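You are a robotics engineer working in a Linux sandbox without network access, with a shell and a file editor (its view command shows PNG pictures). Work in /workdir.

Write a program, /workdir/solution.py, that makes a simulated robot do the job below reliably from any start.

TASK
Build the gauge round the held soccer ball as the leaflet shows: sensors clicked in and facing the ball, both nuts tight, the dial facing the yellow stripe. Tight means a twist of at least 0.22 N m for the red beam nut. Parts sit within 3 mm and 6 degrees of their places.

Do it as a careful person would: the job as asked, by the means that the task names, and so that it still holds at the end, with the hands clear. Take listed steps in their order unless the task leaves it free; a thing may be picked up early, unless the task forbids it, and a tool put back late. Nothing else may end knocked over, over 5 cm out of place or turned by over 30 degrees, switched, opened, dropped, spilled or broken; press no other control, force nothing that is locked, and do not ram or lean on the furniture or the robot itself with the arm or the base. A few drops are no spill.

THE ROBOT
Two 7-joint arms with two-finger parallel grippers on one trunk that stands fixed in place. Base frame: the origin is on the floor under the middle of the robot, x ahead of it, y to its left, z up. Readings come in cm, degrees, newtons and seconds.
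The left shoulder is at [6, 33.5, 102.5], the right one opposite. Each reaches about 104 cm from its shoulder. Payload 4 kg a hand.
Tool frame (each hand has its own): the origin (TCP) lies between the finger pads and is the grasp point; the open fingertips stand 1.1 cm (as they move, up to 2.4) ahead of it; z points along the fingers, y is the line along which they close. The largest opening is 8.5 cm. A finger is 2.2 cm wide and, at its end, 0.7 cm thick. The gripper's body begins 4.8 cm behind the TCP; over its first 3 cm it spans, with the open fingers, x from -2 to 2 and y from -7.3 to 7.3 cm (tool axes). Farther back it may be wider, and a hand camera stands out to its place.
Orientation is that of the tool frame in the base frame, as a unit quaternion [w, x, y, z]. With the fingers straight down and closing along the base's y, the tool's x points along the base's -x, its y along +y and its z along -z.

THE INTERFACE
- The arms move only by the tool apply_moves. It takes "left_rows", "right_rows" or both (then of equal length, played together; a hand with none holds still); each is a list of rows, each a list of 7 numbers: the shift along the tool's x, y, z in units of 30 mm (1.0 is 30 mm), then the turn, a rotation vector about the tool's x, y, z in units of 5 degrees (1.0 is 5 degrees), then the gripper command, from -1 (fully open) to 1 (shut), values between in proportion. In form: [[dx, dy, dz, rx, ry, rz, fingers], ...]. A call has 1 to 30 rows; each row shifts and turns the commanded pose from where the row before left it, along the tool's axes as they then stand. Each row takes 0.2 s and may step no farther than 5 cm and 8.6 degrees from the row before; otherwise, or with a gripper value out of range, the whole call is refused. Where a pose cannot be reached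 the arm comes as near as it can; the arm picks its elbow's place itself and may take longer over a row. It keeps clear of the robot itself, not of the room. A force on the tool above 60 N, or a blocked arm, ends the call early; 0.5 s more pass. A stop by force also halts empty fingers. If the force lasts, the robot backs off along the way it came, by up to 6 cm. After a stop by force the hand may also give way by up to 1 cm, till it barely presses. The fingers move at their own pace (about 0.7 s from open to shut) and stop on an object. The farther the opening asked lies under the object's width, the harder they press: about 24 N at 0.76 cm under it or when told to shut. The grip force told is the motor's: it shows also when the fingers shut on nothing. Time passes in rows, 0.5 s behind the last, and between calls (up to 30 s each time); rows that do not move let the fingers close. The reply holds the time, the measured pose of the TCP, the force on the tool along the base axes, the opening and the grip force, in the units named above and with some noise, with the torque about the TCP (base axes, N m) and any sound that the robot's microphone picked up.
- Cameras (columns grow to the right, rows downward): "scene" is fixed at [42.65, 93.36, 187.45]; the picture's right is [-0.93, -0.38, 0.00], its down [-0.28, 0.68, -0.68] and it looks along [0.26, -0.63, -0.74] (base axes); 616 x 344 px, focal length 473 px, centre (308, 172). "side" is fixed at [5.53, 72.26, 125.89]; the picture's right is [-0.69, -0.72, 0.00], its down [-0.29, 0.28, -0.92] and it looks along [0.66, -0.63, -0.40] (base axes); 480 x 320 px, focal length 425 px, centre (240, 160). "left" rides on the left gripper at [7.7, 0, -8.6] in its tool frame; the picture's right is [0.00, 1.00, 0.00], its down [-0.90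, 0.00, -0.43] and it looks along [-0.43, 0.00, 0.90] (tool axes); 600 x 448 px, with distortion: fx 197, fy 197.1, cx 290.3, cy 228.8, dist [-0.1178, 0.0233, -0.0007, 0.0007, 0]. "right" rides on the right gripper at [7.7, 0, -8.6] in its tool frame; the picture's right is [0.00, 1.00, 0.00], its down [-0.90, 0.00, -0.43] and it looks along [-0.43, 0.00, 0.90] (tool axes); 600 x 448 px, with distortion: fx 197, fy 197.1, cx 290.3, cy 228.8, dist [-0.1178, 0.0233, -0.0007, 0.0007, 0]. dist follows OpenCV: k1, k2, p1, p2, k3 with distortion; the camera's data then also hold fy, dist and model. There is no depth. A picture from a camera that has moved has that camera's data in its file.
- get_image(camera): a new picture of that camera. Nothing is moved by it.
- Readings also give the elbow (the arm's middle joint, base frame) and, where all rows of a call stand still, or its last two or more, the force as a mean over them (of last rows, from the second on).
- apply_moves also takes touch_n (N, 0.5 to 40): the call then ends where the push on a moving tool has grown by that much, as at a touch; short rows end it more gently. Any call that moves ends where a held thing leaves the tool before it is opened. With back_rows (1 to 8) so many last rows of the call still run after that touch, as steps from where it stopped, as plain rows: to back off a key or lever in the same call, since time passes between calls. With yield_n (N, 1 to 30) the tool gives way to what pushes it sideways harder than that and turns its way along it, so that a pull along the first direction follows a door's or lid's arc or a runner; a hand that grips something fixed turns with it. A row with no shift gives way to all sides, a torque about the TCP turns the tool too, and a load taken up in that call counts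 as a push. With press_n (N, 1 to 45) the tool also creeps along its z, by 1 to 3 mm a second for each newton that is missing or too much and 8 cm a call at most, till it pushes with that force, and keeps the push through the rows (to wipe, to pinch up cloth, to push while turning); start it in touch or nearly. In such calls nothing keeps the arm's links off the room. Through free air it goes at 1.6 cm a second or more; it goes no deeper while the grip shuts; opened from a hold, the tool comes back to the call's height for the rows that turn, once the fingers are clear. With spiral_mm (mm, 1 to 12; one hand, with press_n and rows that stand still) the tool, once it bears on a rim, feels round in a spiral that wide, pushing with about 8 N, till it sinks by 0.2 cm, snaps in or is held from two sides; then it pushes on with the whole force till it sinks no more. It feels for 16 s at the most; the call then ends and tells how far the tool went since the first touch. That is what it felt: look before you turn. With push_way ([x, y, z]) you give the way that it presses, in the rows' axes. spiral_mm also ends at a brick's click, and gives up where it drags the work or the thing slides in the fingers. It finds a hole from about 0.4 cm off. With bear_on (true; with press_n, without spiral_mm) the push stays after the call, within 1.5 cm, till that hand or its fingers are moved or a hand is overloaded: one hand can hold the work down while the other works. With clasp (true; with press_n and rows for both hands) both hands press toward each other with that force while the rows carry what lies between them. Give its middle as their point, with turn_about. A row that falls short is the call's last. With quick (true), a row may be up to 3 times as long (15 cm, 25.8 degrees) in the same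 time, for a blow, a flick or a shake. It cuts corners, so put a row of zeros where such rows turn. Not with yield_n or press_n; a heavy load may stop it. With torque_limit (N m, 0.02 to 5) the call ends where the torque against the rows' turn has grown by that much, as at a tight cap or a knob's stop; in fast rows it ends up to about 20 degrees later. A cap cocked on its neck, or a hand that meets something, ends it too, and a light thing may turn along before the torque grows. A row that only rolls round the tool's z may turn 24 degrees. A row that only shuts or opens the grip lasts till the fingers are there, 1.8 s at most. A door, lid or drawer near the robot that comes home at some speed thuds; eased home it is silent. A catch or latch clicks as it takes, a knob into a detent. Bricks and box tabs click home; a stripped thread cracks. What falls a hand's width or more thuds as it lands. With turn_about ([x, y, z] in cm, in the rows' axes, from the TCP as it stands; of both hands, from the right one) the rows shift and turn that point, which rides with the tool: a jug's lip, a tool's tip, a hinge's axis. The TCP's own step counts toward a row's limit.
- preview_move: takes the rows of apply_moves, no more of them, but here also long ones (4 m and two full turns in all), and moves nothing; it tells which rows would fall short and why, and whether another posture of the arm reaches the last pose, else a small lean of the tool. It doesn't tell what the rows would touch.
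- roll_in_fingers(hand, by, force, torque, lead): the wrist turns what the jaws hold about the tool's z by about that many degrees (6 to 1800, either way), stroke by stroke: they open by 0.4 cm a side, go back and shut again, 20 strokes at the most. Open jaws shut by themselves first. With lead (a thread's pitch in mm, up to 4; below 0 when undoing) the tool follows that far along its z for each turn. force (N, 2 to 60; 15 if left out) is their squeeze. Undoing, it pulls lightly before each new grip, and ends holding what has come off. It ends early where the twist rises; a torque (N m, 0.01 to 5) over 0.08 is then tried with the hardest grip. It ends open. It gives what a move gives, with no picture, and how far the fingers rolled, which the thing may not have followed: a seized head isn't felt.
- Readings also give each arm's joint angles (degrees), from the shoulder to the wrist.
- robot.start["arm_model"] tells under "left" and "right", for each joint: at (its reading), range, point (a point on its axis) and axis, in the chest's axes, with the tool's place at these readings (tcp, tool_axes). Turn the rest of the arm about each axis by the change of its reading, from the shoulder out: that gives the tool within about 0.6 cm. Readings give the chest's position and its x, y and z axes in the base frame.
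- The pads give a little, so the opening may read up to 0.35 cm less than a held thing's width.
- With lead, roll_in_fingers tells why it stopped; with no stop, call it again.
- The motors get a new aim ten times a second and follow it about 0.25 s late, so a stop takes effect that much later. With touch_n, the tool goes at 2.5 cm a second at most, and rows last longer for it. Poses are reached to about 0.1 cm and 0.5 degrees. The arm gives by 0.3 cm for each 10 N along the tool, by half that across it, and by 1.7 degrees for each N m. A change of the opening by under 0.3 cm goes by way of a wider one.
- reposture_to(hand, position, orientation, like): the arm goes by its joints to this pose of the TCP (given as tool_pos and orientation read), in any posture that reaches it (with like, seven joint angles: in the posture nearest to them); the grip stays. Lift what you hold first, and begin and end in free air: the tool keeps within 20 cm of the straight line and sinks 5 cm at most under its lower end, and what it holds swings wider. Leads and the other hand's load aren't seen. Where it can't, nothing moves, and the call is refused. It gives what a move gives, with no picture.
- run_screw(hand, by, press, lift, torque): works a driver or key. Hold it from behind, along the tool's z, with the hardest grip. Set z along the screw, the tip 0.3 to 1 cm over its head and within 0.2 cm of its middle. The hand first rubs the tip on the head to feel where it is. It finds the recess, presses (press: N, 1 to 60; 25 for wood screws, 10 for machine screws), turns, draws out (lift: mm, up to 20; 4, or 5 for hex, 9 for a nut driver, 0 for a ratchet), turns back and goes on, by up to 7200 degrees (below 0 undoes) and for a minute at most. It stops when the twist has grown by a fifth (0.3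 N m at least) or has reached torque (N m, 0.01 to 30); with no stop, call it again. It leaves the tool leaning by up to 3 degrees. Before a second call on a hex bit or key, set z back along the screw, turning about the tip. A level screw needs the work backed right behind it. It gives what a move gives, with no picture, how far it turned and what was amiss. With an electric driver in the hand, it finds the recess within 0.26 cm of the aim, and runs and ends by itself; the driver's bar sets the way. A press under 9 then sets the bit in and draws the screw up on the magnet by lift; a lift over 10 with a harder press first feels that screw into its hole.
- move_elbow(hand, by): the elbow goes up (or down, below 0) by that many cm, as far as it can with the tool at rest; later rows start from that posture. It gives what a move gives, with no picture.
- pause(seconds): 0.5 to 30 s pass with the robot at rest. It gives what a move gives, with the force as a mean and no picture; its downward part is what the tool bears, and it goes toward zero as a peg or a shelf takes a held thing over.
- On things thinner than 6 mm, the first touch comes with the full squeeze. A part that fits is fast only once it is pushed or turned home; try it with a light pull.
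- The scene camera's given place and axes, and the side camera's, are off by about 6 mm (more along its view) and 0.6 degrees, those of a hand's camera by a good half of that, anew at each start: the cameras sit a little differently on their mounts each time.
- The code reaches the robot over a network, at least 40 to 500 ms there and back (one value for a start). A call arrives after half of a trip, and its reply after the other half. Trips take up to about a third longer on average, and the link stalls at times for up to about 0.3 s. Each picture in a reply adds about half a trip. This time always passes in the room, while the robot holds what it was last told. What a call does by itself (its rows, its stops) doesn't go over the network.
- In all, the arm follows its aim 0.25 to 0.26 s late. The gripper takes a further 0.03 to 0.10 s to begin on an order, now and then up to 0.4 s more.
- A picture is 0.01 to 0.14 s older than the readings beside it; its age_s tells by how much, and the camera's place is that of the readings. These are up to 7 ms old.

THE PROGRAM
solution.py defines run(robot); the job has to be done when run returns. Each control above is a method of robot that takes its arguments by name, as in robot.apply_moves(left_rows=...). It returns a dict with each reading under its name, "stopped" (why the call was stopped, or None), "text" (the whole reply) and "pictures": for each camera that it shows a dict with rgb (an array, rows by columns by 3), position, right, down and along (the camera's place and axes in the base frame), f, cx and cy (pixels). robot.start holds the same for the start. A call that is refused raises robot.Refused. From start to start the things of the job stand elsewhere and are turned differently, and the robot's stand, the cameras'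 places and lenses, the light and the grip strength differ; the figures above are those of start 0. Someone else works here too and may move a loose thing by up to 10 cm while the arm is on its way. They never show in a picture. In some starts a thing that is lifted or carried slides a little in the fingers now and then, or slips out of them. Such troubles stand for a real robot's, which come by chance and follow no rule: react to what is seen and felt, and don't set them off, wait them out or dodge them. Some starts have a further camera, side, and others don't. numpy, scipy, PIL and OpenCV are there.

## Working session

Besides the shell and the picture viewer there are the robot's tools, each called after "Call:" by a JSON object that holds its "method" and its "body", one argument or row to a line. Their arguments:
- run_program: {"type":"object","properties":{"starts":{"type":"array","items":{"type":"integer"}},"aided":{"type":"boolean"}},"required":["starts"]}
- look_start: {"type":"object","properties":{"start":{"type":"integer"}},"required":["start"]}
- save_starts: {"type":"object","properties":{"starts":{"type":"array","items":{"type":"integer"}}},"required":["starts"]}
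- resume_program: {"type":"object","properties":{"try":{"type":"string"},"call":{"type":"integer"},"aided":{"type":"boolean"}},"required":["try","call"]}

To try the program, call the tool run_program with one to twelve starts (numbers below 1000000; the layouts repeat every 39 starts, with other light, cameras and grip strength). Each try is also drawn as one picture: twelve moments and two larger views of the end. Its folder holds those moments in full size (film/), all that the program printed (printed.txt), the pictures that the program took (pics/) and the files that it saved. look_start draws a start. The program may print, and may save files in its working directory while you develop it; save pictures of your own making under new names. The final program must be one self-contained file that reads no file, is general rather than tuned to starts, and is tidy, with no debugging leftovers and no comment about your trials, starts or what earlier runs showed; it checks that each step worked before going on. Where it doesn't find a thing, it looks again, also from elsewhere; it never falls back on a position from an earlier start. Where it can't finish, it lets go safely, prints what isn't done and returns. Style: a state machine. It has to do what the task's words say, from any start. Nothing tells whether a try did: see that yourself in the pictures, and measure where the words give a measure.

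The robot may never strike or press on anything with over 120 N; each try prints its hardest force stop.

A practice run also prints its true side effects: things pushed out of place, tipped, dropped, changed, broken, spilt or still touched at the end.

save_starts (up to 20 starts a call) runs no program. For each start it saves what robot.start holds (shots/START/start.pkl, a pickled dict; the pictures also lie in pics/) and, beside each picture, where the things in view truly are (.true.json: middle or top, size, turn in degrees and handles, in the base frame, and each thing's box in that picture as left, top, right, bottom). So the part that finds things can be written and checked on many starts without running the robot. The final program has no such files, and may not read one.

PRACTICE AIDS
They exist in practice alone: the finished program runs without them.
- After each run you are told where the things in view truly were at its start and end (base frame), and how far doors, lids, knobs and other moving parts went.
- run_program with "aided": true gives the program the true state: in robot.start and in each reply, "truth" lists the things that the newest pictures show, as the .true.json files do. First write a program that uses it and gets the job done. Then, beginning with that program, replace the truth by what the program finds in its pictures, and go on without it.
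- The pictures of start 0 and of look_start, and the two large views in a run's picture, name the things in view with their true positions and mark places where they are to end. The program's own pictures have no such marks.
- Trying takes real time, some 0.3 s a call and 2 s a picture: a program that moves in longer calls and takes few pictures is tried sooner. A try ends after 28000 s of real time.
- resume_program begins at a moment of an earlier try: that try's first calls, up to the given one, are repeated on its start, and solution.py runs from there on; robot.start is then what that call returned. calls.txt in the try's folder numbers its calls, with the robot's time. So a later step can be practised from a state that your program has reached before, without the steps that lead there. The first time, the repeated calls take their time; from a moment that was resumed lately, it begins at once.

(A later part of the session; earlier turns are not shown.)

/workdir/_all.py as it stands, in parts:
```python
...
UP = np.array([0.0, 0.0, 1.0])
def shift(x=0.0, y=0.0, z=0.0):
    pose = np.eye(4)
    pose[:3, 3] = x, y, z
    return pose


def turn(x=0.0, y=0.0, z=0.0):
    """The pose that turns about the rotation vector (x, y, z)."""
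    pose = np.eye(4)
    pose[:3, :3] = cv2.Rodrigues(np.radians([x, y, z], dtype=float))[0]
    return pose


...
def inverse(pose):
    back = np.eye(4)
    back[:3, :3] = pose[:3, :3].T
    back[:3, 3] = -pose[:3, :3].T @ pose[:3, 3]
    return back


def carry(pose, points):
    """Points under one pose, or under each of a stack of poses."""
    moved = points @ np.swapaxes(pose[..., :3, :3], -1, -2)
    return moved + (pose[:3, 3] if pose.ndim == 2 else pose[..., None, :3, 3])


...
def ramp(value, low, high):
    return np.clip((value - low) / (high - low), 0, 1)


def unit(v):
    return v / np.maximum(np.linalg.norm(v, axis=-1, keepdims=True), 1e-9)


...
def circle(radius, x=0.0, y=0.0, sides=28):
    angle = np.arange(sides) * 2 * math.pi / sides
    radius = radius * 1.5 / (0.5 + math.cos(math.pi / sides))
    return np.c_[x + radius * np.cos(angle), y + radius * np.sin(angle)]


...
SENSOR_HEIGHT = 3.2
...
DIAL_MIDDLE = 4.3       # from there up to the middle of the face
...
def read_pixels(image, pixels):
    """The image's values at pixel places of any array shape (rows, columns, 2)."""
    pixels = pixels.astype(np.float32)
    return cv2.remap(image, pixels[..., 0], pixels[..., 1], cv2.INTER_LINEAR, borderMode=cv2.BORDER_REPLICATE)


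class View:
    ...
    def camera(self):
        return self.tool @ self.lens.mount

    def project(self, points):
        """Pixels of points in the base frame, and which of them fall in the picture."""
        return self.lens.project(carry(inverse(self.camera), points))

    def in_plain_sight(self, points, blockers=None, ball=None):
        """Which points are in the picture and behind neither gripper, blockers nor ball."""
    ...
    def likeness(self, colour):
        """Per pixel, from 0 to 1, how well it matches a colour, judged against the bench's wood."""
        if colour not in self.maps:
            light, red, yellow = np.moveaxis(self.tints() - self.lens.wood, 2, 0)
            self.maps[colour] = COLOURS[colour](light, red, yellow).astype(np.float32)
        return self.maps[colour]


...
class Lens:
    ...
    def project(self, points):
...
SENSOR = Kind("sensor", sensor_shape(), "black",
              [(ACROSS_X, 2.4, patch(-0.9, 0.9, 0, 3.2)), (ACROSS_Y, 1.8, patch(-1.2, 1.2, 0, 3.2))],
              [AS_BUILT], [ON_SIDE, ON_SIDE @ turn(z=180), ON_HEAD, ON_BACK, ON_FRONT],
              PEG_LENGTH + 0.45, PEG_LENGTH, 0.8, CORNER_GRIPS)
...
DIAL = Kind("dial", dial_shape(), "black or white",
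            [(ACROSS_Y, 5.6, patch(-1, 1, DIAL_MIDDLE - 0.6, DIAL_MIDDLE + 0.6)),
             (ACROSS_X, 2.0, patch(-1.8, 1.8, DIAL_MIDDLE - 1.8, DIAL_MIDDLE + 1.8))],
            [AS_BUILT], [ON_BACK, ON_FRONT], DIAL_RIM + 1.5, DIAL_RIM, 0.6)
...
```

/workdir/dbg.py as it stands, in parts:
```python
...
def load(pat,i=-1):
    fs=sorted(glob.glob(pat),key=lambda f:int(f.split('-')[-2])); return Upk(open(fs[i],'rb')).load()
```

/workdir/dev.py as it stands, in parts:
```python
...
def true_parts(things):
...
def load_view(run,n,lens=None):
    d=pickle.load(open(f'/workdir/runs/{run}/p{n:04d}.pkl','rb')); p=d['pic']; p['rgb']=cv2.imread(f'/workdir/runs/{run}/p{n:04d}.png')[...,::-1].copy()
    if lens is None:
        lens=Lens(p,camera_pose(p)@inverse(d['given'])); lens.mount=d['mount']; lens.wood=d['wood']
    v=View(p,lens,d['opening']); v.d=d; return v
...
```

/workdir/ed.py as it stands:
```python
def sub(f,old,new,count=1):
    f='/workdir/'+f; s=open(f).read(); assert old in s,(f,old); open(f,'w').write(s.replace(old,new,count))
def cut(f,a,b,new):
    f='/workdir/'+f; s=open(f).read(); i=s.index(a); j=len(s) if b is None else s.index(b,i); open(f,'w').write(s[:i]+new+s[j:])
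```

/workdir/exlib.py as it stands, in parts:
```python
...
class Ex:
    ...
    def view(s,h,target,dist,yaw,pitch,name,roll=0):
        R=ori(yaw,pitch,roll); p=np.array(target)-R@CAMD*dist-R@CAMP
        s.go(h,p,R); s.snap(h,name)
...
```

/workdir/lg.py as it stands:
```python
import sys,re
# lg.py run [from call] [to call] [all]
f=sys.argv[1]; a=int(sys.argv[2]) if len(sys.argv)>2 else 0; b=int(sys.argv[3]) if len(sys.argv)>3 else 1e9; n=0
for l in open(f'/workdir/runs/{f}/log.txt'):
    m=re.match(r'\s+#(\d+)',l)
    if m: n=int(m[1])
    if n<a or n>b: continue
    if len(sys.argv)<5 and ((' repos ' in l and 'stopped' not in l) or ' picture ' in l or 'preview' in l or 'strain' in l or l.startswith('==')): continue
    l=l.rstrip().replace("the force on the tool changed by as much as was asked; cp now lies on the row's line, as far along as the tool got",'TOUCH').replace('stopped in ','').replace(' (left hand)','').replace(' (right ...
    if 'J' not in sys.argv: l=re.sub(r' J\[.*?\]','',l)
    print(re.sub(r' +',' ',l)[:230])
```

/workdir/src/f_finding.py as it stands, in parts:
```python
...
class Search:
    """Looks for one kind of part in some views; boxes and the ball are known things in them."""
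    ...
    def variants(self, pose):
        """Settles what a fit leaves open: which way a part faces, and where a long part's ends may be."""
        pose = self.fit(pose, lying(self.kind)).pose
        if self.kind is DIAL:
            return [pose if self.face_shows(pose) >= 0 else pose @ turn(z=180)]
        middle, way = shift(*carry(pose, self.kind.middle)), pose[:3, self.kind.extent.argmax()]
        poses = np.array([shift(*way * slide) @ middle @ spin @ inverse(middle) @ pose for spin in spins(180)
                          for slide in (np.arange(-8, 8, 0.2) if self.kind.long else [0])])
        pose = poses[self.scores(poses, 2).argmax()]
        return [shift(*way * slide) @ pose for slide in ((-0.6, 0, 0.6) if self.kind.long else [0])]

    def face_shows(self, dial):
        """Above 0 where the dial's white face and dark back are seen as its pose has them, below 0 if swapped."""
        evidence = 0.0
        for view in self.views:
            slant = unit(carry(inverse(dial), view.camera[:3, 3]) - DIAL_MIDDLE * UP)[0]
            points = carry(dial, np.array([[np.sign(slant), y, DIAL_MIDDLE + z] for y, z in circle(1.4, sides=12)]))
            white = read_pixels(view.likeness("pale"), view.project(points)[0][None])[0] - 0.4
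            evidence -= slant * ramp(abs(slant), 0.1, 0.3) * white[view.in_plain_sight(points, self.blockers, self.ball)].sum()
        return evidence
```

```bash
cd /workdir; export OPENBLAS_NUM_THREADS=1; sed -n 55,68p runs/020_start10/log.txt | cut -c1-170; python3 lg.py 020_start10 216 283 | cut -c1-170; python3 -c "
import json,glob
for f in glob.glob('shots/10/pics/*true.json')+glob.glob('shots/10/*true.json'):
    t=json.load(open(f)); t=t['things'] if isinstance(t,dict) else t
    print(f,[(x['centre'],x['yaw']) for x in t if 'sensor' in x['name'] and 'dist' in x['name']])
"; grep -h "found sensor" runs/020_start*/log.txt | head -40
```

```text
  found post [76.6 18.2 75.4] lean 90 yaw 95 sup 0.71 n 933 sc 0.72 true [76.6, 17.9, 75.5] tilt 90
  found spacer [ 82.8 -44.   77. ] lean 0 yaw 176 sup 0.93 n 810 sc 0.86 true [82.9, -44.1, 77.0] tilt 0
  found spacer [ 80.7 -36.5  77. ] lean 0 yaw -10 sup 0.90 n 876 sc 0.79 true [80.7, -36.6, 77.0] tilt 0
  found carrier [ 66.1 -38.9  75.3] lean 0 yaw -63 sup 0.91 n 1009 sc 0.78 true [66.2, -39.0, 75.3] tilt 0
  found carrier [ 74.5 -55.4  75.3] lean 0 yaw -71 sup 0.86 n 795 sc 0.79 true [74.6, -55.6, 75.3] tilt 0
  found nut [59.6 11.3 74.9] lean 0 yaw 4 sup 0.86 n 360 sc 0.79 true [59.7, 11.1, 74.9] tilt 0
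  found nut [ 55.5 -30.1  74.9] lean 0 yaw -41 sup 0.88 n 371 sc 0.77 true [55.6, -30.3, 74.9] tilt 0
  found bush [57.4 -4.1 75.2] lean 0 yaw -104 sup 0.85 n 535 sc 0.73 true [57.5, -4.2, 75.2] tilt 0
  found dial [ 57.3 -54.9  80.5] lean 0 yaw 6 sup 0.87 n 252 sc 0.64 true [57.4, -54.9, 80.4] tilt 1
  found sensor [ 56.6 -48.2  79.3] lean 0 yaw -83 sup 0.92 n 474 sc 0.80 true [56.6, -48.3, 79.3] tilt 0
  found sensor [ 56.  -42.8  79.3] lean 0 yaw 97 sup 0.81 n 532 sc 0.77 true [56.0, -42.9, 79.3] tilt 0
== /look_round n 37 cpu 42 mem 257
== /next_step n 37 cpu 42 mem 257
== right post/plan n 37 cpu 42 mem 257
 match inspect [ 0.04 -0.02 -0.07][-1.3 0.2 -0.3] sup 0.93 n 89 sc 0.35 ERR [-0.03 0.11 -0.07] tilt 0/1
plan True 0 right 5.09 0.02 p[ 54.3 -43. 82.3] yaw7 pitch30 camup 4.20 -> p[ 70. -23.1 93.4] yaw5 pitch30 camup 2.80
 #218 t499.7 l apply16 p[ 42.12 37.91 107.96] F[-0.3 -0.1 0.1] T[0.02 -0.01 0.0] w6.2/0.0
 posture off [ 11. -11. 19. 115. -0. 51. 9.] [ 5. -10. 14. 114. -2. 51. 10.]
 #219 t501.0 r apply1 p[ 42.12 -42.09 108.03] F[0.31 0.21 0.07] T[0.01 0.01 0.0] w4.19/0.0
 #221 t504.0 r apply7 p[ 50.31 -43.49 89.2 ] F[-0.9 0.1 -0.6] T[-0.02 0.04 0.03] w4.19/0.0
 match approach [ 0.01 0.01 -0. ][ 0. 0. -4.] sup 0.81 n 100 sc 0.64 ERR [-0.02 0.15 0.04] tilt 0/0
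 #223 t508.8 r apply5 {touch_n: 6} p[ 54.3 -42.9 82.23] F[-0.2 -0.2 0.2] T[-0.04 0.03 0.01] w4.19/0.1
 match alone [-0.01 0.01 0. ][-0. 0. 2.6] sup 0.57 n 47 sc 0.54 ERR [-0.03 0.16 0.04] tilt 0/0
 match between [-0.01 0. 0. ][0. 0. 1.5] sup 0.70 n 145 sc 0.63 ERR [-0.03 0.15 0.04] tilt 0/0
 #225 t510.4 r apply1 p[ 54.28 -42.9 82.24] F[0.07 0.03 -0.06] T[0.01 -0.03 0.0] w2.43/33.3
 #226 t514.3 r apply16 p[ 67.56 -22.88 96.87] F[0.4 0.1 0.0] T[-0.01 0.05 -0.01] w2.43/33.2
 match hold [-0.03 0.01 -0.03][-0.3 2.7 -0. ] sup 0.75 n 84 sc 0.65 ERR [ 0.01 -0. 0.09] tilt 2/3 prior [-0.09 0.03 -0.01]
 #228 t517.1 r apply5 {touch_n: 5} p[ 70.1 -23.22 94.08] F[-1.1 0.8 0.0] T[-0.03 0.02 0.03] w2.43/34.1
 #229 t518.0 r apply1 p[ 70.15 -23.13 94.38] F[-0.1 0.6 -0.1] T[0.01 0.01 -0.01] w2.43/34.0
 #230 t518.8 r apply1 p[ 70.02 -22.99 94.29] F[-0.3 0.0 -1.3] T[0.01 -0.01 0.01] w2.43/33.8
 #231 t520.8 r apply5 {touch_n: 5} p[ 70.14 -23.09 93.71] F[0.1 -1.1 0.0] T[0.02 -0.01 -0.01] w2.43/33.9 row 5: TOUCH
height 0.94
 #232 t521.9 r apply2 p[ 70.09 -22.97 94.27] F[-0.4 0.0 1.1] T[0.01 -0.02 0.02] w2.43/33.6
 #233 t522.8 r apply1 p[ 69.77 -22.92 94.23] F[-0.8 -0.6 -0.6] T[0.02 0.0 -0.01] w2.43/34.2
 #234 t524.4 r apply5 {touch_n: 5} p[ 69.82 -22.97 93.83] F[-0.5 0.3 0.7] T[-0.03 -0.02 0.01] w2.43/33.8 row 5: TOUCH
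height 1.06
 #235 t525.3 r apply1 p[ 69.83 -22.95 94.15] F[0.1 -1.0 -0.1] T[-0.01 0.0 -0.05] w2.43/33.7
 #236 t526.1 r apply1 p[ 70.19 -23.12 94.24] F[-0.5 1.2 0.3] T[0.01 -0.02 -0.02] w2.43/33.7
 #237 t527.9 r apply5 {touch_n: 5} p[ 70.22 -23.18 93.65] F[0.1 -0.5 -0.5] T[-0.02 -0.02 -0.01] w2.43/33.5 row 5: TOUCH
height 0.89
 #238 t529.0 r apply2 p[ 70.23 -23.14 94.22] F[-2.7 0.7 -1.7] T[0.07 -0.01 -0.08] w2.43/33.7
 #239 t530.0 r apply1 p[ 70.19 -23.23 94.31] F[-0.5 -0.4 -0.2] T[-0.02 -0.03 -0.02] w2.43/33.2
 #240 t531.6 r apply5 {touch_n: 5} p[ 70.15 -23.24 93.56] F[-0.9 -0.5 3.6] T[-0.17 -0.15 -0.06] w2.43/32.9
height 0.80
 #241 t532.7 r apply2 p[ 70.1 -23.3 94.04] F[-0.8 0.7 -0.9] T[-0.01 0.01 -0.05] w2.43/33.5
 #242 t533.5 r apply1 p[ 70.02 -22.93 94.11] F[-0.5 -0.3 0.6] T[0.03 -0.03 -0.07] w2.43/33.6
 #243 t534.8 r apply4 {touch_n: 5} p[ 70.01 -22.93 93.97] F[-0.8 -1.1 0.3] T[-0.02 0.01 -0.02] w2.43/33.7 row 3: TOUCH
height 1.20
 #244 t535.7 r apply1 p[ 69.99 -22.8 94.24] F[-0.4 -1.4 -0.7] T[-0.06 -0.01 0.01] w2.43/33.8
 #245 t536.5 r apply1 p[ 69.81 -23.2 94.29] F[-0.3 0.8 -0.4] T[0.01 -0.02 0.0] w2.43/33.5
 #246 t538.4 r apply5 {touch_n: 5} p[ 69.82 -23.17 93.84] F[-0.6 -0.8 0.8] T[0.02 0.0 -0.02] w2.43/33.6 row 5: TOUCH
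height 1.08
 #247 t539.3 r apply1 p[ 69.89 -23.1 94.08] F[0.8 -0.6 -0.4] T[0.0 0.01 0.02] w2.43/33.6
 #248 t540.3 r apply2 p[ 70.2 -22.92 94.17] F[-1.7 -1.6 0.8] T[0.03 -0.01 0.01] w2.43/33.7
 #249 t541.8 r apply5 {touch_n: 5} p[ 70.21 -22.92 93.95] F[-1.6 -2.0 -0.8] T[-0.03 -0.01 -0.04] w2.43/33.8 row 4: TOUCH
height 1.18
 #250 t542.7 r apply1 p[ 70.22 -22.86 94.17] F[-2.2 -2.1 -1.4] T[0.04 -0.05 -0.06] w2.43/34.2
 #251 t543.6 r apply1 p[ 69.91 -22.81 94.35] F[-1.5 -1.1 2.5] T[0.03 0.06 0.02] w2.43/34.3
 #252 t545.2 r apply6 {touch_n: 5} p[ 69.94 -22.96 93.84] F[0.9 -2.3 0.4] T[-0.05 -0.04 -0.02] w2.43/33.4 row 5: TOUCH
height 1.07
 #253 t546.1 r apply1 p[ 69.92 -22.81 94.15] F[-1.9 -1.6 -0.8] T[-0.04 0.05 0.02] w2.43/34.0
 #254 t546.9 r apply1 p[ 70.21 -22.98 94.23] F[-1.9 1.1 0.6] T[-0.08 -0.06 -0.08] w2.43/34.1
 #255 t548.8 r apply5 {touch_n: 5} p[ 70.21 -23.23 93.6 ] F[-1.0 -0.7 -0.4] T[-0.13 -0.14 -0.12] w2.43/34.0 row 5: TOUCH
height 0.83
 #256 t549.9 r apply2 p[ 70.22 -23.22 94.3 ] F[-0.4 -0.1 -0.7] T[0.02 -0.02 -0.03] w2.41/33.8
 #257 t550.7 r apply1 p[ 70.06 -23.01 94.16] F[-0.3 -0.7 -1.0] T[-0.05 0.02 -0.01] w2.41/34.1
 #258 t552.4 r apply5 {touch_n: 5} p[ 70.09 -23.04 93.73] F[-0.7 -0.4 3.9] T[-0.01 -0.03 0.01] w2.41/33.5
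height 0.97
 #259 t553.7 r apply3 {touch_n: 5} p[ 70.19 -23.18 93.5 ] F[-1.5 0.1 5.8] T[-0.29 -0.13 -0.14] w2.41/33.5
height 0.75
 #260 t555.2 r apply1 p[ 70.18 -23.21 93.53] F[-0.32 -0.61 0.6] T[-0.03 -0.05 -0.02] w2.73/0.1
 #261 t557.6 r apply9 p[ 66.26 -23.53 100.36] F[0.8 -0.5 -0.7] T[0.01 -0.03 0.02] w2.79/0.0
 #262 t558.7 r apply1 p[ 66.23 -23.56 100.38] F[0.11 -0.13 -0.14] T[0.04 0.03 0.01] w0.0/26.9
 #264 t560.8 r apply6 p[ 70.83 -22.75 96.42] F[0.5 0.0 0.8] T[0.01 0.0 0.0] w0.0/27.3
 #265 t564.0 r apply12 {touch_n: 6} p[ 70.79 -22.53 94.38] F[0.2 -0.6 0.3] T[-0.01 0.01 -0.01] w0.0/27.3 row 12: TOUCH
snap False -0.10
 #266 t565.1 r apply2 p[ 70.84 -22.78 96.44] F[0.0 0.5 -0.4] T[0.0 0.0 0.0] w0.0/27.3
 #267 t568.1 r apply12 {touch_n: 12} p[ 70.76 -22.79 94.33] F[-1.4 2.0 9.1] T[-0.01 -0.05 -0.01] w0.0/27.3
snap False -0.15
 #268 t569.2 r apply2 p[ 70.74 -22.86 96.52] F[-0.1 0.0 -1.1] T[-0.03 0.0 -0.03] w0.0/27.1
 #269 t572.3 r apply12 {touch_n: 18} p[ 70.71 -22.65 94.33] F[-2.0 2.3 10.4] T[-0.04 -0.06 -0.04] w0.0/27.7
snap False -0.15
 #270 t573.3 r apply2 p[ 70.61 -22.79 96.36] F[0.7 -0.6 1.1] T[-0.01 0.02 -0.01] w0.0/26.8
 #271 t574.6 r apply3 p[ 66.5 -22.26 100.53] F[0.3 -0.5 0.5] T[-0.02 0.0 -0.01] w0.0/27.0
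 #272 t576.0 r apply1 p[ 66.52 -22.25 100.51] F[-0.1 0.08 0.16] T[-0.01 0.03 0.0] w4.9/0.1
SETBACK it does not click
 #273 t579.9 r apply5 {touch_n: 10} p[ 60.89 -21.63 106.23] F[0.3 0.7 -0.8] T[0.03 -0.02 -0.03] w4.9/0.0
 #274 t581.2 r apply1 p[ 60.9 -21.66 106.24] F[0.15 0.19 0.03] T[0.01 -0.04 0.02] w8.55/0.0
 #276 t584.9 r apply11 p[ 66.76 -37.81 91.28] F[0.1 -0.3 0.5] T[-0.03 0.01 0.0] w8.55/0.1
 #279 t588.4 r apply8 p[ 55.64 -26.62 89.26] F[0.3 0.4 0.2] T[-0.01 -0.01 0.0] w8.55/0.1
 found sensor [ 71.8 -22.9 89.9] lean 2 yaw 90 sup 0.87 n 13 sc 0.03 true [71.9 -23.0 89.8] tilt 2
 found sensor [ 76.8 -26.7 74.8] lean 90 yaw 179 sup 0.67 n 41 sc 0.17 true [71.9 -23.0 89.8] tilt 2
 found sensor [ 77. -26.5 74.3] lean 80 yaw -179 sup 0.68 n 21 sc 0.15 true [71.9 -23.0 89.8] tilt 2
 found sensor [ 76.8 -26.7 74.8] lean 90 yaw 179 sup 0.67 n 41 sc 0.17 true [71.9 -23.0 89.8] tilt 2
 #282 t596.2 r apply5 p[ 53.76 -31.66 105.26] F[0.2 0.3 0.6] T[-0.01 -0.02 0.0] w8.55/0.0
 found sensor [ 71.7 -22.9 90. ] lean 3 yaw 92 sup 0.80 n 126 sc 0.46 true [71.9 -23.0 89.8] tilt 2
shots/10/pics/000_side.true.json [([56.0, -42.9, 79.3], -84.0), ([56.6, -48.3, 79.3], -84.0)]
shots/10/pics/000_scene.true.json [([56.0, -42.9, 79.3], -84.0), ([56.6, -48.3, 79.3], -84.0)]
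shots/10/pics/000_right.true.json [([56.0, -42.9, 79.3], -84.0), ([56.6, -48.3, 79.3], -84.0)]
shots/10/pics/000_left.true.json [([56.0, -42.9, 79.3], -84.0), ([56.6, -48.3, 79.3], -84.0)]
  found sensor [ 56.6 -48.2  79.3] lean 0 yaw -83 sup 0.92 n 474 sc 0.80 true [56.6, -48.3, 79.3] tilt 0
  found sensor [ 56.  -42.8  79.3] lean 0 yaw 97 sup 0.81 n 532 sc 0.77 true [56.0, -42.9, 79.3] tilt 0
  found sensor [ 71.8 -22.9  89.9] lean 2 yaw 90 sup 0.87 n 13 sc 0.03 true [71.9, -23.0, 89.8] tilt 2
  found sensor [ 76.8 -26.7  74.8] lean 90 yaw 179 sup 0.67 n 41 sc 0.17 true [71.9, -23.0, 89.8] tilt 2
  found sensor [ 77.  -26.5  74.3] lean 80 yaw -179 sup 0.68 n 21 sc 0.15 true [71.9, -23.0, 89.8] tilt 2
  found sensor [ 76.8 -26.7  74.8] lean 90 yaw 179 sup 0.67 n 41 sc 0.17 true [71.9, -23.0, 89.8] tilt 2
  found sensor [ 71.7 -22.9  90. ] lean 3 yaw 92 sup 0.80 n 126 sc 0.46 true [71.9, -23.0, 89.8] tilt 2
  found sensor [ 71.8 -22.8  89.9] lean 3 yaw 90 sup 0.93 n 25 sc 0.08 true [71.9, -23.0, 89.8] tilt 2
  found sensor [ 57.3 -47.1  79.3] lean 0 yaw -92 sup 0.94 n 389 sc 0.77 true [57.5, -47.1, 79.3] tilt 0
  found sensor [ 57.5 -41.7  79.3] lean 0 yaw -91 sup 0.93 n 516 sc 0.74 true [57.6, -41.6, 79.3] tilt 0
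  found sensor [ 57.8 -44.5  79.3] lean 0 yaw -89 sup 0.91 n 451 sc 0.77 true [57.8, -44.4, 79.3] tilt 0
  found sensor [ 57.7 -39.   79.3] lean 0 yaw -89 sup 0.91 n 623 sc 0.72 true [57.6, -38.9, 79.3] tilt 0
  found sensor [ 57.7 -48.7  79.3] lean 0 yaw -93 sup 0.88 n 366 sc 0.78 true [57.7, -48.8, 79.3] tilt 0
  found sensor [ 58.  -43.2  79.3] lean 0 yaw -94 sup 0.90 n 503 sc 0.74 true [58.1, -43.3, 79.3] tilt 0
  found sensor [ 56.3 -48.2  79.3] lean 0 yaw -88 sup 0.90 n 371 sc 0.78 true [56.3, -48.1, 79.3] tilt 0
  found sensor [ 56.  -42.6  79.3] lean 0 yaw -86 sup 0.91 n 464 sc 0.75 true [56.0, -42.6, 79.3] tilt 0
  found sensor [ 58.8 -47.7  79.3] lean 0 yaw -95 sup 0.91 n 487 sc 0.82 true [58.9, -47.8, 79.3] tilt 0
  found sensor [ 59.4 -42.2  79.4] lean 0 yaw -95 sup 0.93 n 642 sc 0.78 true [59.5, -42.3, 79.3] tilt 0
  found sensor [ 57.2 -42.1  79.4] lean 0 yaw -100 sup 0.93 n 656 sc 0.78 true [57.3, -42.2, 79.3] tilt 0
  found sensor [ 58.2 -36.7  79.3] lean 0 yaw -99 sup 0.95 n 482 sc 0.73 true [58.3, -36.8, 79.3] tilt 0
  found sensor [ 57.4 -43.5  79.3] lean 0 yaw -98 sup 0.92 n 638 sc 0.81 true [57.4, -43.4, 79.3] tilt 0
  found sensor [ 58.2 -38.   79.3] lean 0 yaw -99 sup 0.90 n 634 sc 0.79 true [58.2, -38.0, 79.3] tilt 0
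```

```bash
cd /workdir; export OPENBLAS_NUM_THREADS=1; sed -n 1,94p src/b_parts.py; ls runs | tr '\n' ' '
```

```text
# --------------------------------------------------------------------------- the gripper

WIDEST = 8.54
PAD_LENGTH = 3.75


def fingertip(opening):
    """How far the fingertips stand ahead of the TCP."""
    return -3.3 + math.sqrt(5.75 ** 2 - (opening / 2 - 0.57) ** 2)


def finger_joints(opening):
    """In the tool's y-z plane: the pad's hinge, the knuckle and the end of the driving link."""
    hinge = np.array([opening / 2 + 0.75, fingertip(opening) - 4.45])
    swing = math.radians(40) - math.asin((opening / 2 - 0.57) / 5.75)
    crank = np.array([3.06 + 3.4 * math.cos(swing - 0.2), -8.35 + 3.4 * math.sin(swing - 0.2)])
    return hinge, hinge + [1.8, -0.65], crank


def gripper_boxes(opening):
    """What of its own gripper a hand camera can have in its way, in tool axes."""
    half, tip = opening / 2, fingertip(opening)
    hinge, knuckle, crank = finger_joints(opening)
    finger = [box(-1.1, 1.1, half, half + 0.7, tip - PAD_LENGTH, tip),
              box(-0.7, 0.7, half + 0.7, half + 1.4, tip - PAD_LENGTH, tip - 0.7),
              box(-1.45, 1.45, half + 0.1, half + 3.1, tip - 5.4, tip - 3.8),
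              bar((1.32, -7.75), hinge, 1.4, 3.9), bar(crank, knuckle, 1.4, 3.5)]
    return finger + placed(turn(z=180), finger) + [box(-1.9, 1.9, -3.2, 3.2, -10, -5.1)]


@functools.lru_cache(64)
def gripper_balls(opening):
    """The gripper, its camera and the wrist as balls (x, y, z, radius) in tool axes."""
    half, tip = opening / 2, fingertip(opening)
    hinge, knuckle, crank = finger_joints(opening)
    balls = [(x, half + 0.35, tip - s, 0.35) for x in (-0.8, 0, 0.8) for s in (0.3, 1.2, 2.2, 3.3)]
    balls += [(x, half + 0.9, tip - s, 0.45) for x in (-0.25, 0.25) for s in (1.1, 2.0, 3.0)]
    balls += [(x, *at, 0.62) for x in (-0.85, 0, 0.85) for at in (hinge, (hinge + knuckle) / 2, knuckle)]
    for share in (0.25, 0.5, 0.75, 1.0):
        balls += [(x, *(knuckle + (crank - knuckle) * share), 0.7) for x in (-1.2, 0, 1.2)]
    for share in (0.25, 0.5, 0.75):
        balls += [(x, *(hinge + (np.array([1.32, -7.75]) - hinge) * share), 0.65) for x in (-1.35, 1.35)]
    balls += [(x, -y, z, r) for x, y, z, r in balls]
    balls += [(0, y, z, 2.0) for y, z in ((-1.2, -7.0), (1.2, -7.0), (-2.4, -8.8), (2.4, -8.8))]
    balls += [(x, y, -11.6, 1.8) for x, y in circle(2.3, sides=8)]
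    balls += [(0, 0, -z, 4.4) for z in (14.5, 17, 19.5, 22)] + [(0, 0, -z, 5.4) for z in (25, 28)]
    balls += [(-4.7, y, z, 1.8) for y in (-0.8, 0.8) for z in (-9.3, -11.4)]
    balls += [(8.2, 0, -10.1, 2.4), (6.2, 0, -11.2, 1.2), (4.6, 0, -12.0, 1.2)]
    balls += [(x, y, -15.5, 2.1) for x in (5.0, 7.2) for y in (-4.3, -2.1, 0, 2.1, 4.3)]
    return np.array(balls)


def pad_edges():
    """The edges of the wide-open pads that a hand camera sees, in tool axes."""
    shape, side, rubber, back = Shape(0.25), 0.965, 0.29, 0.825
    for sign in (1, -1):
        for ends in ([(-0.65, 0, 0), (0.65, 0, 0)], [(-side, 0, -0.4), (-side, 0, -3)], [(side, 0.1, 0), (side, 0.75, 0)],
                     [(side, back, -0.2), (side, back, -3.2)], [(side, rubber, -0.3), (side, rubber, -3.2)]):
            shape.edge(*(np.array(ends) + [0, 4.215, 0.86]) * [1, sign, 1], UP, UP, Shape.OUTLINE, np.eye(4))
    return shape


# --------------------------------------------------------------------------- the gauge's parts
# Each part's own z points up when it is built in; its origin is where it bears on its seat.

POST_REACH = 17.5       # from the ball's middle to either post
PLATE_THICKNESS = 1.2
SOCKET_HEIGHT = 5.0
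POST_LENGTH = 27.8
STUD_LENGTH = 2.8
SPACER_HEIGHT = 6.0
CARRIER_HEIGHT = 2.6
SENSOR_REACH = 4.3      # from a post's axis to its sensor's peg
SENSOR_HEIGHT = 3.2
PEG_LENGTH = 1.0
BEAM_THICKNESS = 1.6
NUT_HEIGHT = 1.8
FLANGE_HEIGHT = 1.0
BUSH_SHANK = 1.4
DIAL_STEM = 3.6         # how much of the dial's stem is in the block
DIAL_MIDDLE = 4.3       # from there up to the middle of the face
BALL_RADIUS = 11.0
BALL_HEIGHT = 14.9      # its middle over the plate
BLOCK_HEIGHT = 4.2      # the wooden block that the sensors and the dial come in
DIAL_HOLE = 6.1         # from the block's middle


def base_shape():
    """Origin on the plate's top under the ball, y along it, the stripe on the side of -x."""
    shape = Shape(0.5).prism(rectangle(-6, 6, -22, 22), -PLATE_THICKNESS, 0)
    shape.outline(rectangle(-5.8, -5.2, -20, 20), 0)
    shape.drop((shape.points[:, 0] < -5.7) & (shape.points[:, 2] == 0))
003_start4 004_start0 005_start0 006_start0 006_start1 006_start2 006_start3 006_start4 006_start5 007_start0 008_start0 008_start1 008_start2 008_start3 009_start0 010_start0 011_start0 011_start1 011_start2 011_start3 012_start0 012_start1 012_start2 012_start3 013_start0 014_start0 015_start0 016_start0 017_start4 017_start5 017_start6 017_start7 017_start8 017_start9 018_start10 018_start11 018_start12 018_start13 018_start14 018_start15 018_start16 018_start17 018_start18 018_start19 018_start20 018_start21 019_start0 019_start1 019_start2 019_start3 019_start4 019_start5 019_start6 019_start7 020_start10 020_start11 020_start12 020_start13 020_start14 020_start15 020_start8 020_start9 
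```

```bash
cd /workdir; cat src/e_grips.py
```

```text
# --------------------------------------------------------------------------- ways to hold a part

def patch(x0, x1, z0, z1):
    """Sample points on the face that a pad may press on."""
    xs, zs = (np.linspace(a + 0.1, b - 0.1, max(4, round((b - a) / 0.2))) for a, b in ((x0, x1), (z0, z1)))
    return np.array(list(itertools.product(xs, zs)))


def bargains(costs, drawbacks):
    """Those choices that are clearly cheaper than all with a smaller drawback."""
    chosen, least = set(), np.inf
    for i in np.lexsort((costs, np.round(drawbacks / 0.08))):
        if costs[i] < least - 0.07:
            chosen.add(i)
            least = costs[i]
    return chosen


def grips_across(frame, width, face, step=10):
    """Tool poses that close along the frame's y on a face in its x-z plane, each with a cost.

    A grip is the cheaper the wider its contact and the nearer that lies to the face's middle.
    Dearer ones are kept where they reach less far in or less far down.
    """
    middle, size = face.mean(0), np.ptp(face, axis=0) / 2 + 0.1
    depths, offsets = np.array(list(itertools.product(np.geomspace(0.7, 3.7, 16), np.arange(-1.6, 1.7, 0.2)))).T
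    grips = []
    for angle in range(0, 360, step):
        axes = turn(y=angle)
        side, ahead = ((face - middle) @ axes[::2, :3:2][:2]).T
        tips = ahead.min() + depths
        touched = (np.abs(side - offsets[:, None]) < 1.0) & (ahead < tips[:, None] - 0.15)
        share = touched / np.maximum(touched.sum(1, keepdims=True), 1)
        centre = share @ face
        spread = np.sqrt(np.maximum(share @ (face ** 2).sum(1) - (centre ** 2).sum(1), 1e-3))
        costs = 0.8 / spread + np.abs(centre - middle) / size @ [1.2, 0.2] + 0.1 * np.abs(offsets)
        costs[costs > 3.2] = np.inf
        drop = -tips * axes[2, 2] - offsets * axes[2, 0]
        for i in bargains(costs, depths) | bargains(costs, drop):
            tool = frame @ shift(middle[0], 0, middle[1]) @ axes @ shift(offsets[i], 0, tips[i] - fingertip(width))
            grips += [(tool @ flip, width, costs[i]) for flip in spins(180)]
    return grips


class Kind:
    """What there is to know about one sort of part.

    alike are the poses that map it onto itself, and rests those in which it can lie on a bench at
    height 0. Over its seat it is first held at the height hover; rim and home are those of the
    seat's Site, and narrow are grips for a cramped seat.
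    """

    def __init__(self, name, shape, colour, faces, alike, rests, hover, rim, home=0.35, narrow=()):
        self.name, self.shape, self.colour, self.narrow = name, shape, colour, narrow
        self.hover, self.rim, self.home = hover, rim, home
        self.coarse = np.random.default_rng(0).permutation(len(shape.points))[:160]
        self.spots = shape.points[self.coarse[:6]]
        self.extent = np.ptp(shape.points, axis=0)
        self.size = np.linalg.norm(self.extent)
        self.long = self.size > 20
        self.alike = np.array(alike)
        self.balls = shape.balls()
        self.middle = np.average(self.balls[:, :3], 0, self.balls[:, 3] ** 3)
        self.faces = faces
        self.rests = [self.laid(rest) for rest in rests]

    def angle(self, pose, other):
        """The least turn that makes the part look the same at two poses."""
        traces = ((pose @ self.alike)[:, :3, :3] * other[:3, :3]).sum((1, 2))
        return math.degrees(math.acos(np.clip((traces.max() - 1) / 2, -1, 1)))

    def laid(self, pose):
        """The pose moved so that the part's middle is over the origin and it touches height 0."""
        lowest = min((pose @ frame)[2, 3] - sum(self.extents(pose @ frame, half, is_round))
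                     for frame, half, is_round in self.shape.boxes)
        return shift(*-carry(pose, self.middle)[:2], -lowest) @ pose

    @staticmethod
    def extents(pose, half, is_round):
        drop = np.abs(pose[2, :3]) * half
        return (math.hypot(*drop[:2]), drop[2]) if is_round else drop

    def grips(self):
        """Tool poses in the part's axes, their widths and their costs."""
        grips = [*self.narrow] + [grip for face in self.faces for grip in grips_across(*face)]
        tools, widths, costs = (np.array(column) for column in zip(*grips))
        itself, clear = Room(self.shape.boxes, []), np.zeros(len(grips), bool)
        for width in set(widths):
            clear[widths == width] = itself.tool_gaps(tools[widths == width], gripper_balls(width + 1)) > 0.25
        return tools[clear], widths[clear], costs[clear]


AS_BUILT, ON_SIDE, ON_BACK, ON_FRONT, ON_HEAD = np.eye(4), turn(x=90), turn(y=-90), turn(y=90), turn(x=180)
ACROSS_X, ACROSS_Y = turn(z=90), np.eye(4)

# By an upper corner, which keeps the knuckles clear of the ball and the post.
CORNER_GRIPS = [(turn(z=side) @ shift(-0.9, 0, SENSOR_HEIGHT) @ aim(0, pitch, camera_up)
                 @ shift(offset if camera_up else -offset, 0, 1.3 - fingertip(2.4)), 2.4, 1.2 - offset)
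                for side in (90, -90) for pitch, offset in ((40, 0), (35, -0.15), (30, -0.3), (25, -0.45))
                for camera_up in (True, False)]

SPACER_RIM = POST_LENGTH - SOCKET_HEIGHT
CARRIER_RIM = SPACER_RIM - SPACER_HEIGHT
DIAL_RIM = POST_LENGTH + BEAM_THICKNESS + FLANGE_HEIGHT - BALL_HEIGHT - BALL_RADIUS     # its tip rests on the ball

POST = Kind("post", post_shape(), "grey", [(ACROSS_Y, 3.0, patch(-1.5, 1.5, z - 2, z + 2)) for z in (12, 14)],
            spins(90), [ON_SIDE], SOCKET_HEIGHT + 3, SOCKET_HEIGHT, 1.0)
SPACER = Kind("spacer", spacer_shape(), "blue", [(ACROSS_Y, 4.0, patch(-2, 2, 0, 6))],
              spins(90), [AS_BUILT, ON_SIDE], SPACER_RIM + STUD_LENGTH + 1.3, SPACER_RIM)
CARRIER = Kind("carrier", carrier_shape(), "orange",
               [(ACROSS_Y, 4.4, patch(-2.2, 2.2, 0, 2.6)), (shift(z=1.3) @ ON_SIDE, 2.6, patch(1.6, 4.4, -1.4, 1.4), 30)],
               [AS_BUILT], [AS_BUILT, ON_BACK, ON_HEAD, ON_SIDE, ON_SIDE @ ON_HEAD],
               CARRIER_RIM + STUD_LENGTH + 1.3, CARRIER_RIM)
SENSOR = Kind("sensor", sensor_shape(), "black",
              [(ACROSS_X, 2.4, patch(-0.9, 0.9, 0, 3.2)), (ACROSS_Y, 1.8, patch(-1.2, 1.2, 0, 3.2))],
              [AS_BUILT], [ON_SIDE, ON_SIDE @ turn(z=180), ON_HEAD, ON_BACK, ON_FRONT],
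              PEG_LENGTH + 0.45, PEG_LENGTH, 0.8, CORNER_GRIPS)
BEAM = Kind("beam", beam_shape(), "grey", [(ACROSS_Y, 3.0, patch(-2, 2, 0, 1.6), 5)],
            spins(180), [AS_BUILT, ON_SIDE], STUD_LENGTH + 1.0, STUD_LENGTH, 0.5)
NUT = Kind("nut", nut_shape(), "red", [(ACROSS_Y, 3.4, patch(-0.5, 0.5, 0, 1.8))],
           spins(15), [AS_BUILT, ON_SIDE], STUD_LENGTH - BEAM_THICKNESS + 1.5, STUD_LENGTH - BEAM_THICKNESS, 0.97)
BUSH = Kind("bush", bush_shape(), "yellow", [(ACROSS_Y, 2.6, patch(-0.5, 0.5, -0.3, 0.7))],
            spins(15), [AS_BUILT, ON_HEAD, turn(x=70)], BUSH_SHANK + 1.5, BUSH_SHANK, 0.8)
DIAL = Kind("dial", dial_shape(), "black or white",
            [(ACROSS_Y, 5.6, patch(-1, 1, DIAL_MIDDLE - 0.6, DIAL_MIDDLE + 0.6)),
             (ACROSS_X, 2.0, patch(-1.8, 1.8, DIAL_MIDDLE - 1.8, DIAL_MIDDLE + 1.8))],
            [AS_BUILT], [ON_BACK, ON_FRONT], DIAL_RIM + 1.5, DIAL_RIM, 0.6)


# --------------------------------------------------------------------------- planning a move

STAND_OFF = 8.0         # how far the open hand stands back from a part
LEAST_GAP = 0.1
SLACKS = (0.9, 0.5, 0.2)


def straight_up(height):
    return np.array([[0, 0, height]], float)


class Site:
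    """Poses at which a part may be taken or left. lead are the shifts by which it gets free of them.

    On its way down the part can bear on a rim at the height rim, and is in once it is under the
    height home. stroke is how far the hand must be able to turn it clockwise there. At a cramped
    site only the part's narrow grips will do, and they go with less than the usual clearance.
    """

    def __init__(self, poses, lead, room, rim=0.0, home=0.35, stroke=0, cramped=False):
        self.poses, self.lead, self.room = np.reshape(poses, (-1, 4, 4)), lead, room
        self.rim, self.home, self.stroke, self.cramped = rim, home, stroke, cramped

    def but(self, **changes):
        return Site(**{**vars(self), **changes})


class Stance:
    """How one arm holds a part at a site, and how its hand comes and goes.

    The open hand moves between tool and back, the loaded one between tool and top.
    """

    def __init__(self, site, part, grip, opening, way, cost):
        self.site, self.part, self.grip, self.opening, self.cost = site, part, grip, opening, cost
        self.tool = part @ grip
        self.back = shift(*way * STAND_OFF) @ self.tool
        self.lead = [shift(*offset) @ self.tool for offset in site.lead]
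        self.top = self.lead[-1]
        self.postures = None

    def path(self, loaded):
        """The tool's poses here, when the hand comes loaded or empty."""
        turned = [self.part @ turn(z=-angle) @ self.grip for angle in range(15, self.site.stroke + 1, 15)]
        return along([*self.lead[::-1], self.tool, *turned, *turned[::-1], self.tool, self.back] if loaded
                     else [self.back, self.tool, *self.lead], 4)

    def settle(self, chain, loaded):
        """Finds the postures in which the arm can arrive, easiest first; tells whether there are any."""
        path = self.path(loaded)
        postures, strains = (value[0] for value in chain.rough_postures(path[:1]))
        fair = np.isfinite(strains)
        if fair.any():
            trail, worst = chain.trace(postures[fair], path, self.site.room)
            total = worst + strains[fair]
            order = np.argsort(total)[:np.isfinite(total).sum()]
            if len(order):
                self.postures, self.last_postures, self.strain = trail[0, order], trail[-1, order], worst[order[0]]
        return self.postures is not None


def tight(gaps):
    return np.where(gaps > LEAST_GAP, 1.2 * ramp(gaps, 0.8, 0) ** 2 + 0.2 * ramp(gaps, ROOMY, 0), np.inf)


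class Options:
    """The cost of each wanted grip of a part, for each of its like poses, at one site with one arm."""

    def __init__(self, kind, site, chain, wanted=True, grips=None):
        self.kind, self.site = kind, site
        self.grips, widths, self.grip_costs = grips or kind.grips
        self.parts = (site.poses[:, None] @ kind.alike).reshape(-1, 4, 4)
        self.costs = np.full((len(self.grips), len(self.parts)), np.inf)
        self.openings, self.ways = np.zeros(self.costs.shape), np.zeros(self.costs.shape + (3,))
        wanted = wanted & (np.arange(len(widths)) < (len(kind.narrow) if site.cramped else np.inf))
        for width in set(widths[wanted]):
            rows, columns = np.nonzero(np.outer(wanted & (widths == width), np.ones(len(self.parts), bool)))
            self.rate(rows, columns, width, chain)
        self.costs = np.max([np.roll(self.costs, steps, 1) for steps in range(site.stroke // 15 + 1)], 0)

    def rate(self, rows, columns, width, chain):
        room, lead, leeway = self.site.room, self.site.lead, 0.4 * self.site.cramped
        tools, costs = self.parts[columns] @ self.grips[rows], np.zeros(len(rows))

        def keep(more):
            nonlocal rows, columns, tools, costs
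            fair = np.isfinite(more)
            rows, columns, tools, costs = rows[fair], columns[fair], tools[fair], (costs + more)[fair]
            return fair

        keep(0.5 * ramp(tools[:, 2, 0], 0, -0.5))      # the camera sees less from under the hand
        keep(self.site.stroke / 25 * np.hypot(*tools[:, :2, 2].T) ** 2)     # a leaning hand swings wide
        wrists = tools[:, :3, 3] - chain.hand * tools[:, :3, 2]
        reach = np.linalg.norm(wrists - chain.shoulder, axis=1)
        cramp = 1.5 * ramp(wrists[:, 0] - STAND_OFF * tools[:, 0, 2], 27, 17)       # the wrist comes near the trunk
        keep(np.where((reach < chain.upper + chain.fore) & (wrists[:, 2] > BENCH_TOP), cramp, np.inf))
        for offset in (lead[-1], np.zeros(3)):
            keep(chain.rough_postures(shift(*offset) @ tools)[1].min(1, initial=np.inf) / 2)
        shut, gaps = gripper_balls(width), np.full(len(tools), ROOMY)
        for moved in along([np.eye(4)] + [shift(*offset) for offset in lead], 2.5):
            gaps = np.minimum(gaps, room.tool_gaps(moved @ tools, shut) + leeway)
            gaps = gaps[keep(np.where(gaps > LEAST_GAP, 0, np.inf))]
        best, openings, ways = np.full(len(tools), np.inf), np.zeros(len(tools)), np.zeros((len(tools), 3))
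        for slack, upward in itertools.product(SLACKS, (0, 1, 8)):
            opening, way = min(width + 2 * slack, WIDEST), unit(upward * UP - tools[:, :3, 2])
            reach = np.linalg.norm(tools[:, :3, 3] - chain.hand * tools[:, :3, 2] + STAND_OFF * way - chain.shoulder, axis=1)
            penalty = 0.25 / slack + 0.03 * min(upward, 3) + ramp(reach - chain.upper - chain.fore, -5, 0)
            trying = np.flatnonzero(best > tight(gaps) + penalty)
            least = gaps[trying]
            for distance in (0, 1.2, 2.5, 4, 6, STAND_OFF):
                moved = tools[trying]
                moved[:, :3, 3] += distance * way[trying]
                least = np.minimum(least, room.tool_gaps(moved, gripper_balls(opening)) + leeway)
                better = tight(least) + penalty[trying] < best[trying]
                trying, least = trying[better], least[better]
            best[trying], openings[trying], ways[trying] = tight(least) + penalty[trying], opening, way[trying]
        self.costs[rows, columns], self.openings[rows, columns], self.ways[rows, columns] = costs + best, openings, ways

    @property
    def least(self):
        return self.costs.min(1)

    def cheapest_grips(self, count):
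        """The cheapest grips, at most two for each way of pointing the tool."""
        totals, wanted = self.grip_costs + self.least, np.zeros(len(self.grips), bool)
        for row in np.argsort(totals)[:np.isfinite(totals).sum()]:
            same = np.abs(self.grips[wanted, :3, :3] - self.grips[row, :3, :3]).max((1, 2)) < 0.01
            wanted[row] = same.sum() < 2 and wanted.sum() < count
        return wanted

    def by_pose(self):
        """For each of the site's poses, the cost of each grip there."""
        return self.costs.reshape(len(self.grips), len(self.site.poses), -1).min(2).T

    def stances(self, row, most=3):
        for column in np.argsort(self.costs[row])[:most]:
            if np.isfinite(self.costs[row, column]):
                yield Stance(self.site, self.parts[column], self.grips[row], self.openings[row, column],
                             self.ways[row, column], self.costs[row, column])


class Move:
    """One arm takes a part with one grip from one stance to another."""

    def __init__(self, arm, part, width, take, leave, cost):
        self.arm, self.part, self.width, self.take, self.leave, self.cost = arm, part, width, take, leave, cost
        self.rows = self.postures = self.strain = None

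    @property
    def path(self):
        return [*self.take.path(False), *self.rows, *self.leave.path(True)]

    def resembles(self, other):
        distance, angle = apart(self.take.tool, other.take.tool)
        return self.arm is other.arm and distance < 1 and angle < 8

    def route(self):
        """Finds the way between the stances and the postures to begin in; tells whether there is one."""
        take, leave = self.take, self.leave
        balls = loaded_balls(self.width, self.part.kind, inverse(take.grip))
        for rows, strains in ways(self.arm.chain, take.site.room, balls, take.top, leave.top,
                                  take.last_postures, leave.path(True), loaded=True):
            strains = strains + 0.02 * np.arange(len(strains))
            if strains.min() < max(take.strain, leave.strain) + 1.0:
                order = np.argsort(strains)[:(strains < strains.min() + 0.5).sum()]
                self.rows, self.postures, self.strain = rows, take.postures[order], strains.min()
                return True
        return False


def loaded_balls(opening, kind, held):
    """The hand and the part in it as balls in tool axes."""
    return np.r_[gripper_balls(round(opening, 1)), np.c_[carry(held, kind.balls[:, :3]), kind.balls[:, 3]]]


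def moves_between(arm, part, source, target, tries=14):
    """The cheapest moves between the Options at two sites."""
    grips, widths, grip_costs = part.kind.grips
    totals, moves = grip_costs + source.least + target.least, []
    for _ in range(tries):
        row = totals.argmin()
        if not np.isfinite(totals[row]) or len({id(move.take) for move in moves}) >= 4:
            break
        totals[np.abs(grips[:, :3, :3] - grips[row, :3, :3]).max((1, 2)) < 0.01] = np.inf
        takes = [stance for stance in source.stances(row) if stance.settle(arm.chain, False)]
        leaves = [stance for stance in target.stances(row) if takes and stance.settle(arm.chain, True)]
        for take, leave in itertools.product(takes, leaves):
            turning = apart(take.top, leave.top)[1]
            cost = grip_costs[row] + take.cost + leave.cost + (take.strain + leave.strain) / 2 + turning / 200
            moves.append(Move(arm, part, widths[row], take, leave, cost))
    return moves
```

```bash
cd /workdir; export OPENBLAS_NUM_THREADS=1; cat > e1.py <<'E'
from ed import *
cut('src/f_finding.py','        if self.kind is DIAL:\n            return [pose if','        middle, way =','''        if self.kind in (DIAL, SENSOR) and (self.kind is DIAL or abs(self.facing(pose)) > 1):
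            return [pose if self.facing(pose) >= 0 else pose @ turn(z=180)]
''')
cut('src/f_finding.py','    def face_shows(self, dial):',None,'''    def facing(self, pose):
        """Over 1 where a dial or sensor plainly faces the way that its pose has it, under -1 where it faces back."""
        shows = {DIAL: self.face_shows, SENSOR: self.arrow_shows}.get(self.kind)
        return sum(shows(view, pose) for view in self.views) if shows else 0.0

    def face_shows(self, view, dial):
        """Compares the side of the dial that is in view with its white face or its dark back."""
        slant = unit(carry(inverse(dial), view.camera[:3, 3]) - DIAL_MIDDLE * UP)[0]
        points = carry(dial, np.array([[np.sign(slant), y, DIAL_MIDDLE + z] for y, z in circle(1.4, sides=12)]))
        white = read_pixels(view.likeness("pale"), view.project(points)[0][None])[0] - 0.4
        return -slant * ramp(abs(slant), 0.1, 0.3) * white[view.in_plain_sight(points, self.blockers, self.ball)].sum()

    def arrow_shows(self, view, sensor):
        """Compares the top of the sensor with its white arrow, pointing either way."""
        x, y = (grid.ravel() for grid in np.meshgrid(np.linspace(-1, 1, 21), np.linspace(-0.7, 0.7, 15)))
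        points = carry(sensor, np.c_[x, y, np.full(len(x), SENSOR_HEIGHT + 0.05)])
        seen = view.in_plain_sight(points, self.blockers, self.ball)
        if seen.mean() < 0.6 or unit(view.camera[:3, 3] - points[0]) @ sensor[:3, 2] < 0.25:
            return 0.0
        light = read_pixels(view.smooth[..., 1], view.project(points[seen])[0][None])[0]
        slides = np.array(list(itertools.product(np.arange(-0.4, 0.41, 0.1), np.arange(-0.3, 0.31, 0.1))))
        fits = []
        for sign in (1, -1):
            ahead, aside = sign * x[seen] - slides[:, :1], np.abs(y[seen] - slides[:, 1:])
            arrow = ramp(np.minimum(ahead + 0.42, 0.37 * (1.15 - ahead) - 0.93 * aside), -0.12, 0.12)
            fits.append((unit(arrow - arrow.mean(1, keepdims=True)) @ unit(light - light.mean())).max())
        return 20 * (fits[0] - fits[1]) * ramp(max(fits), 0.6, 0.8)
''')
E
python3 e1.py; cat > t_face.py <<'E'
from dev import *
import collections
res=collections.defaultdict(list); rng=np.random.default_rng(1)
for run in sys.argv[1:]:
    for f in sorted(glob.glob(f'runs/{run}/p*.pkl')):
        d=pickle.load(open(f,'rb')); t=d['truth']
        if isinstance(t,dict): t=t.get('things')
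        if not t or not ('sensor' in d['tag'] or 'survey' in d['tag']) : continue
        n=int(f[-8:-4])
        if n<12: continue
        v=load_view(run,n)
        for x in t:
            if x['name']=='distance sensor' and x['tilt']<8:
                (K,T),=true_parts([x])
                if np.linalg.norm(T[:3,3]-v.camera[:3,3])>40: continue
                T=shift(*rng.normal(0,0.08,3))@T
                e=Search([v],SENSOR,[],np.array([71.8,-9.8,90.1])).facing(T)
                res[d['tag'].split('/')[1]].append(e)
                if e<-0.2: print(run,n,d['tag'],round(e,2))
for k,e in res.items(): print(k,len(e),np.percentile(e,[0,5,25,50,75,100]).round(1),(np.array(e)==0).mean().round(2))
E
python3 t_face.py 020_start{8,9,10,11,12,14,15} 019_start{0,1,2,3,4,5,6,7}
```

```text
survey 120 [-0.1  0.   0.   2.8  5.8  6.9] 0.45
approach 34 [0.  0.  5.8 6.2 6.5 6.8] 0.24
pick 34 [0.  0.  6.3 6.6 6.9 7.1] 0.24
put 29 [0.  0.  0.  5.7 6.3 7. ] 0.41
inspect 24 [0.  0.  0.  2.6 5.9 6.5] 0.5
look_round 19 [0.  0.  0.  0.  5.3 6.5] 0.63
```

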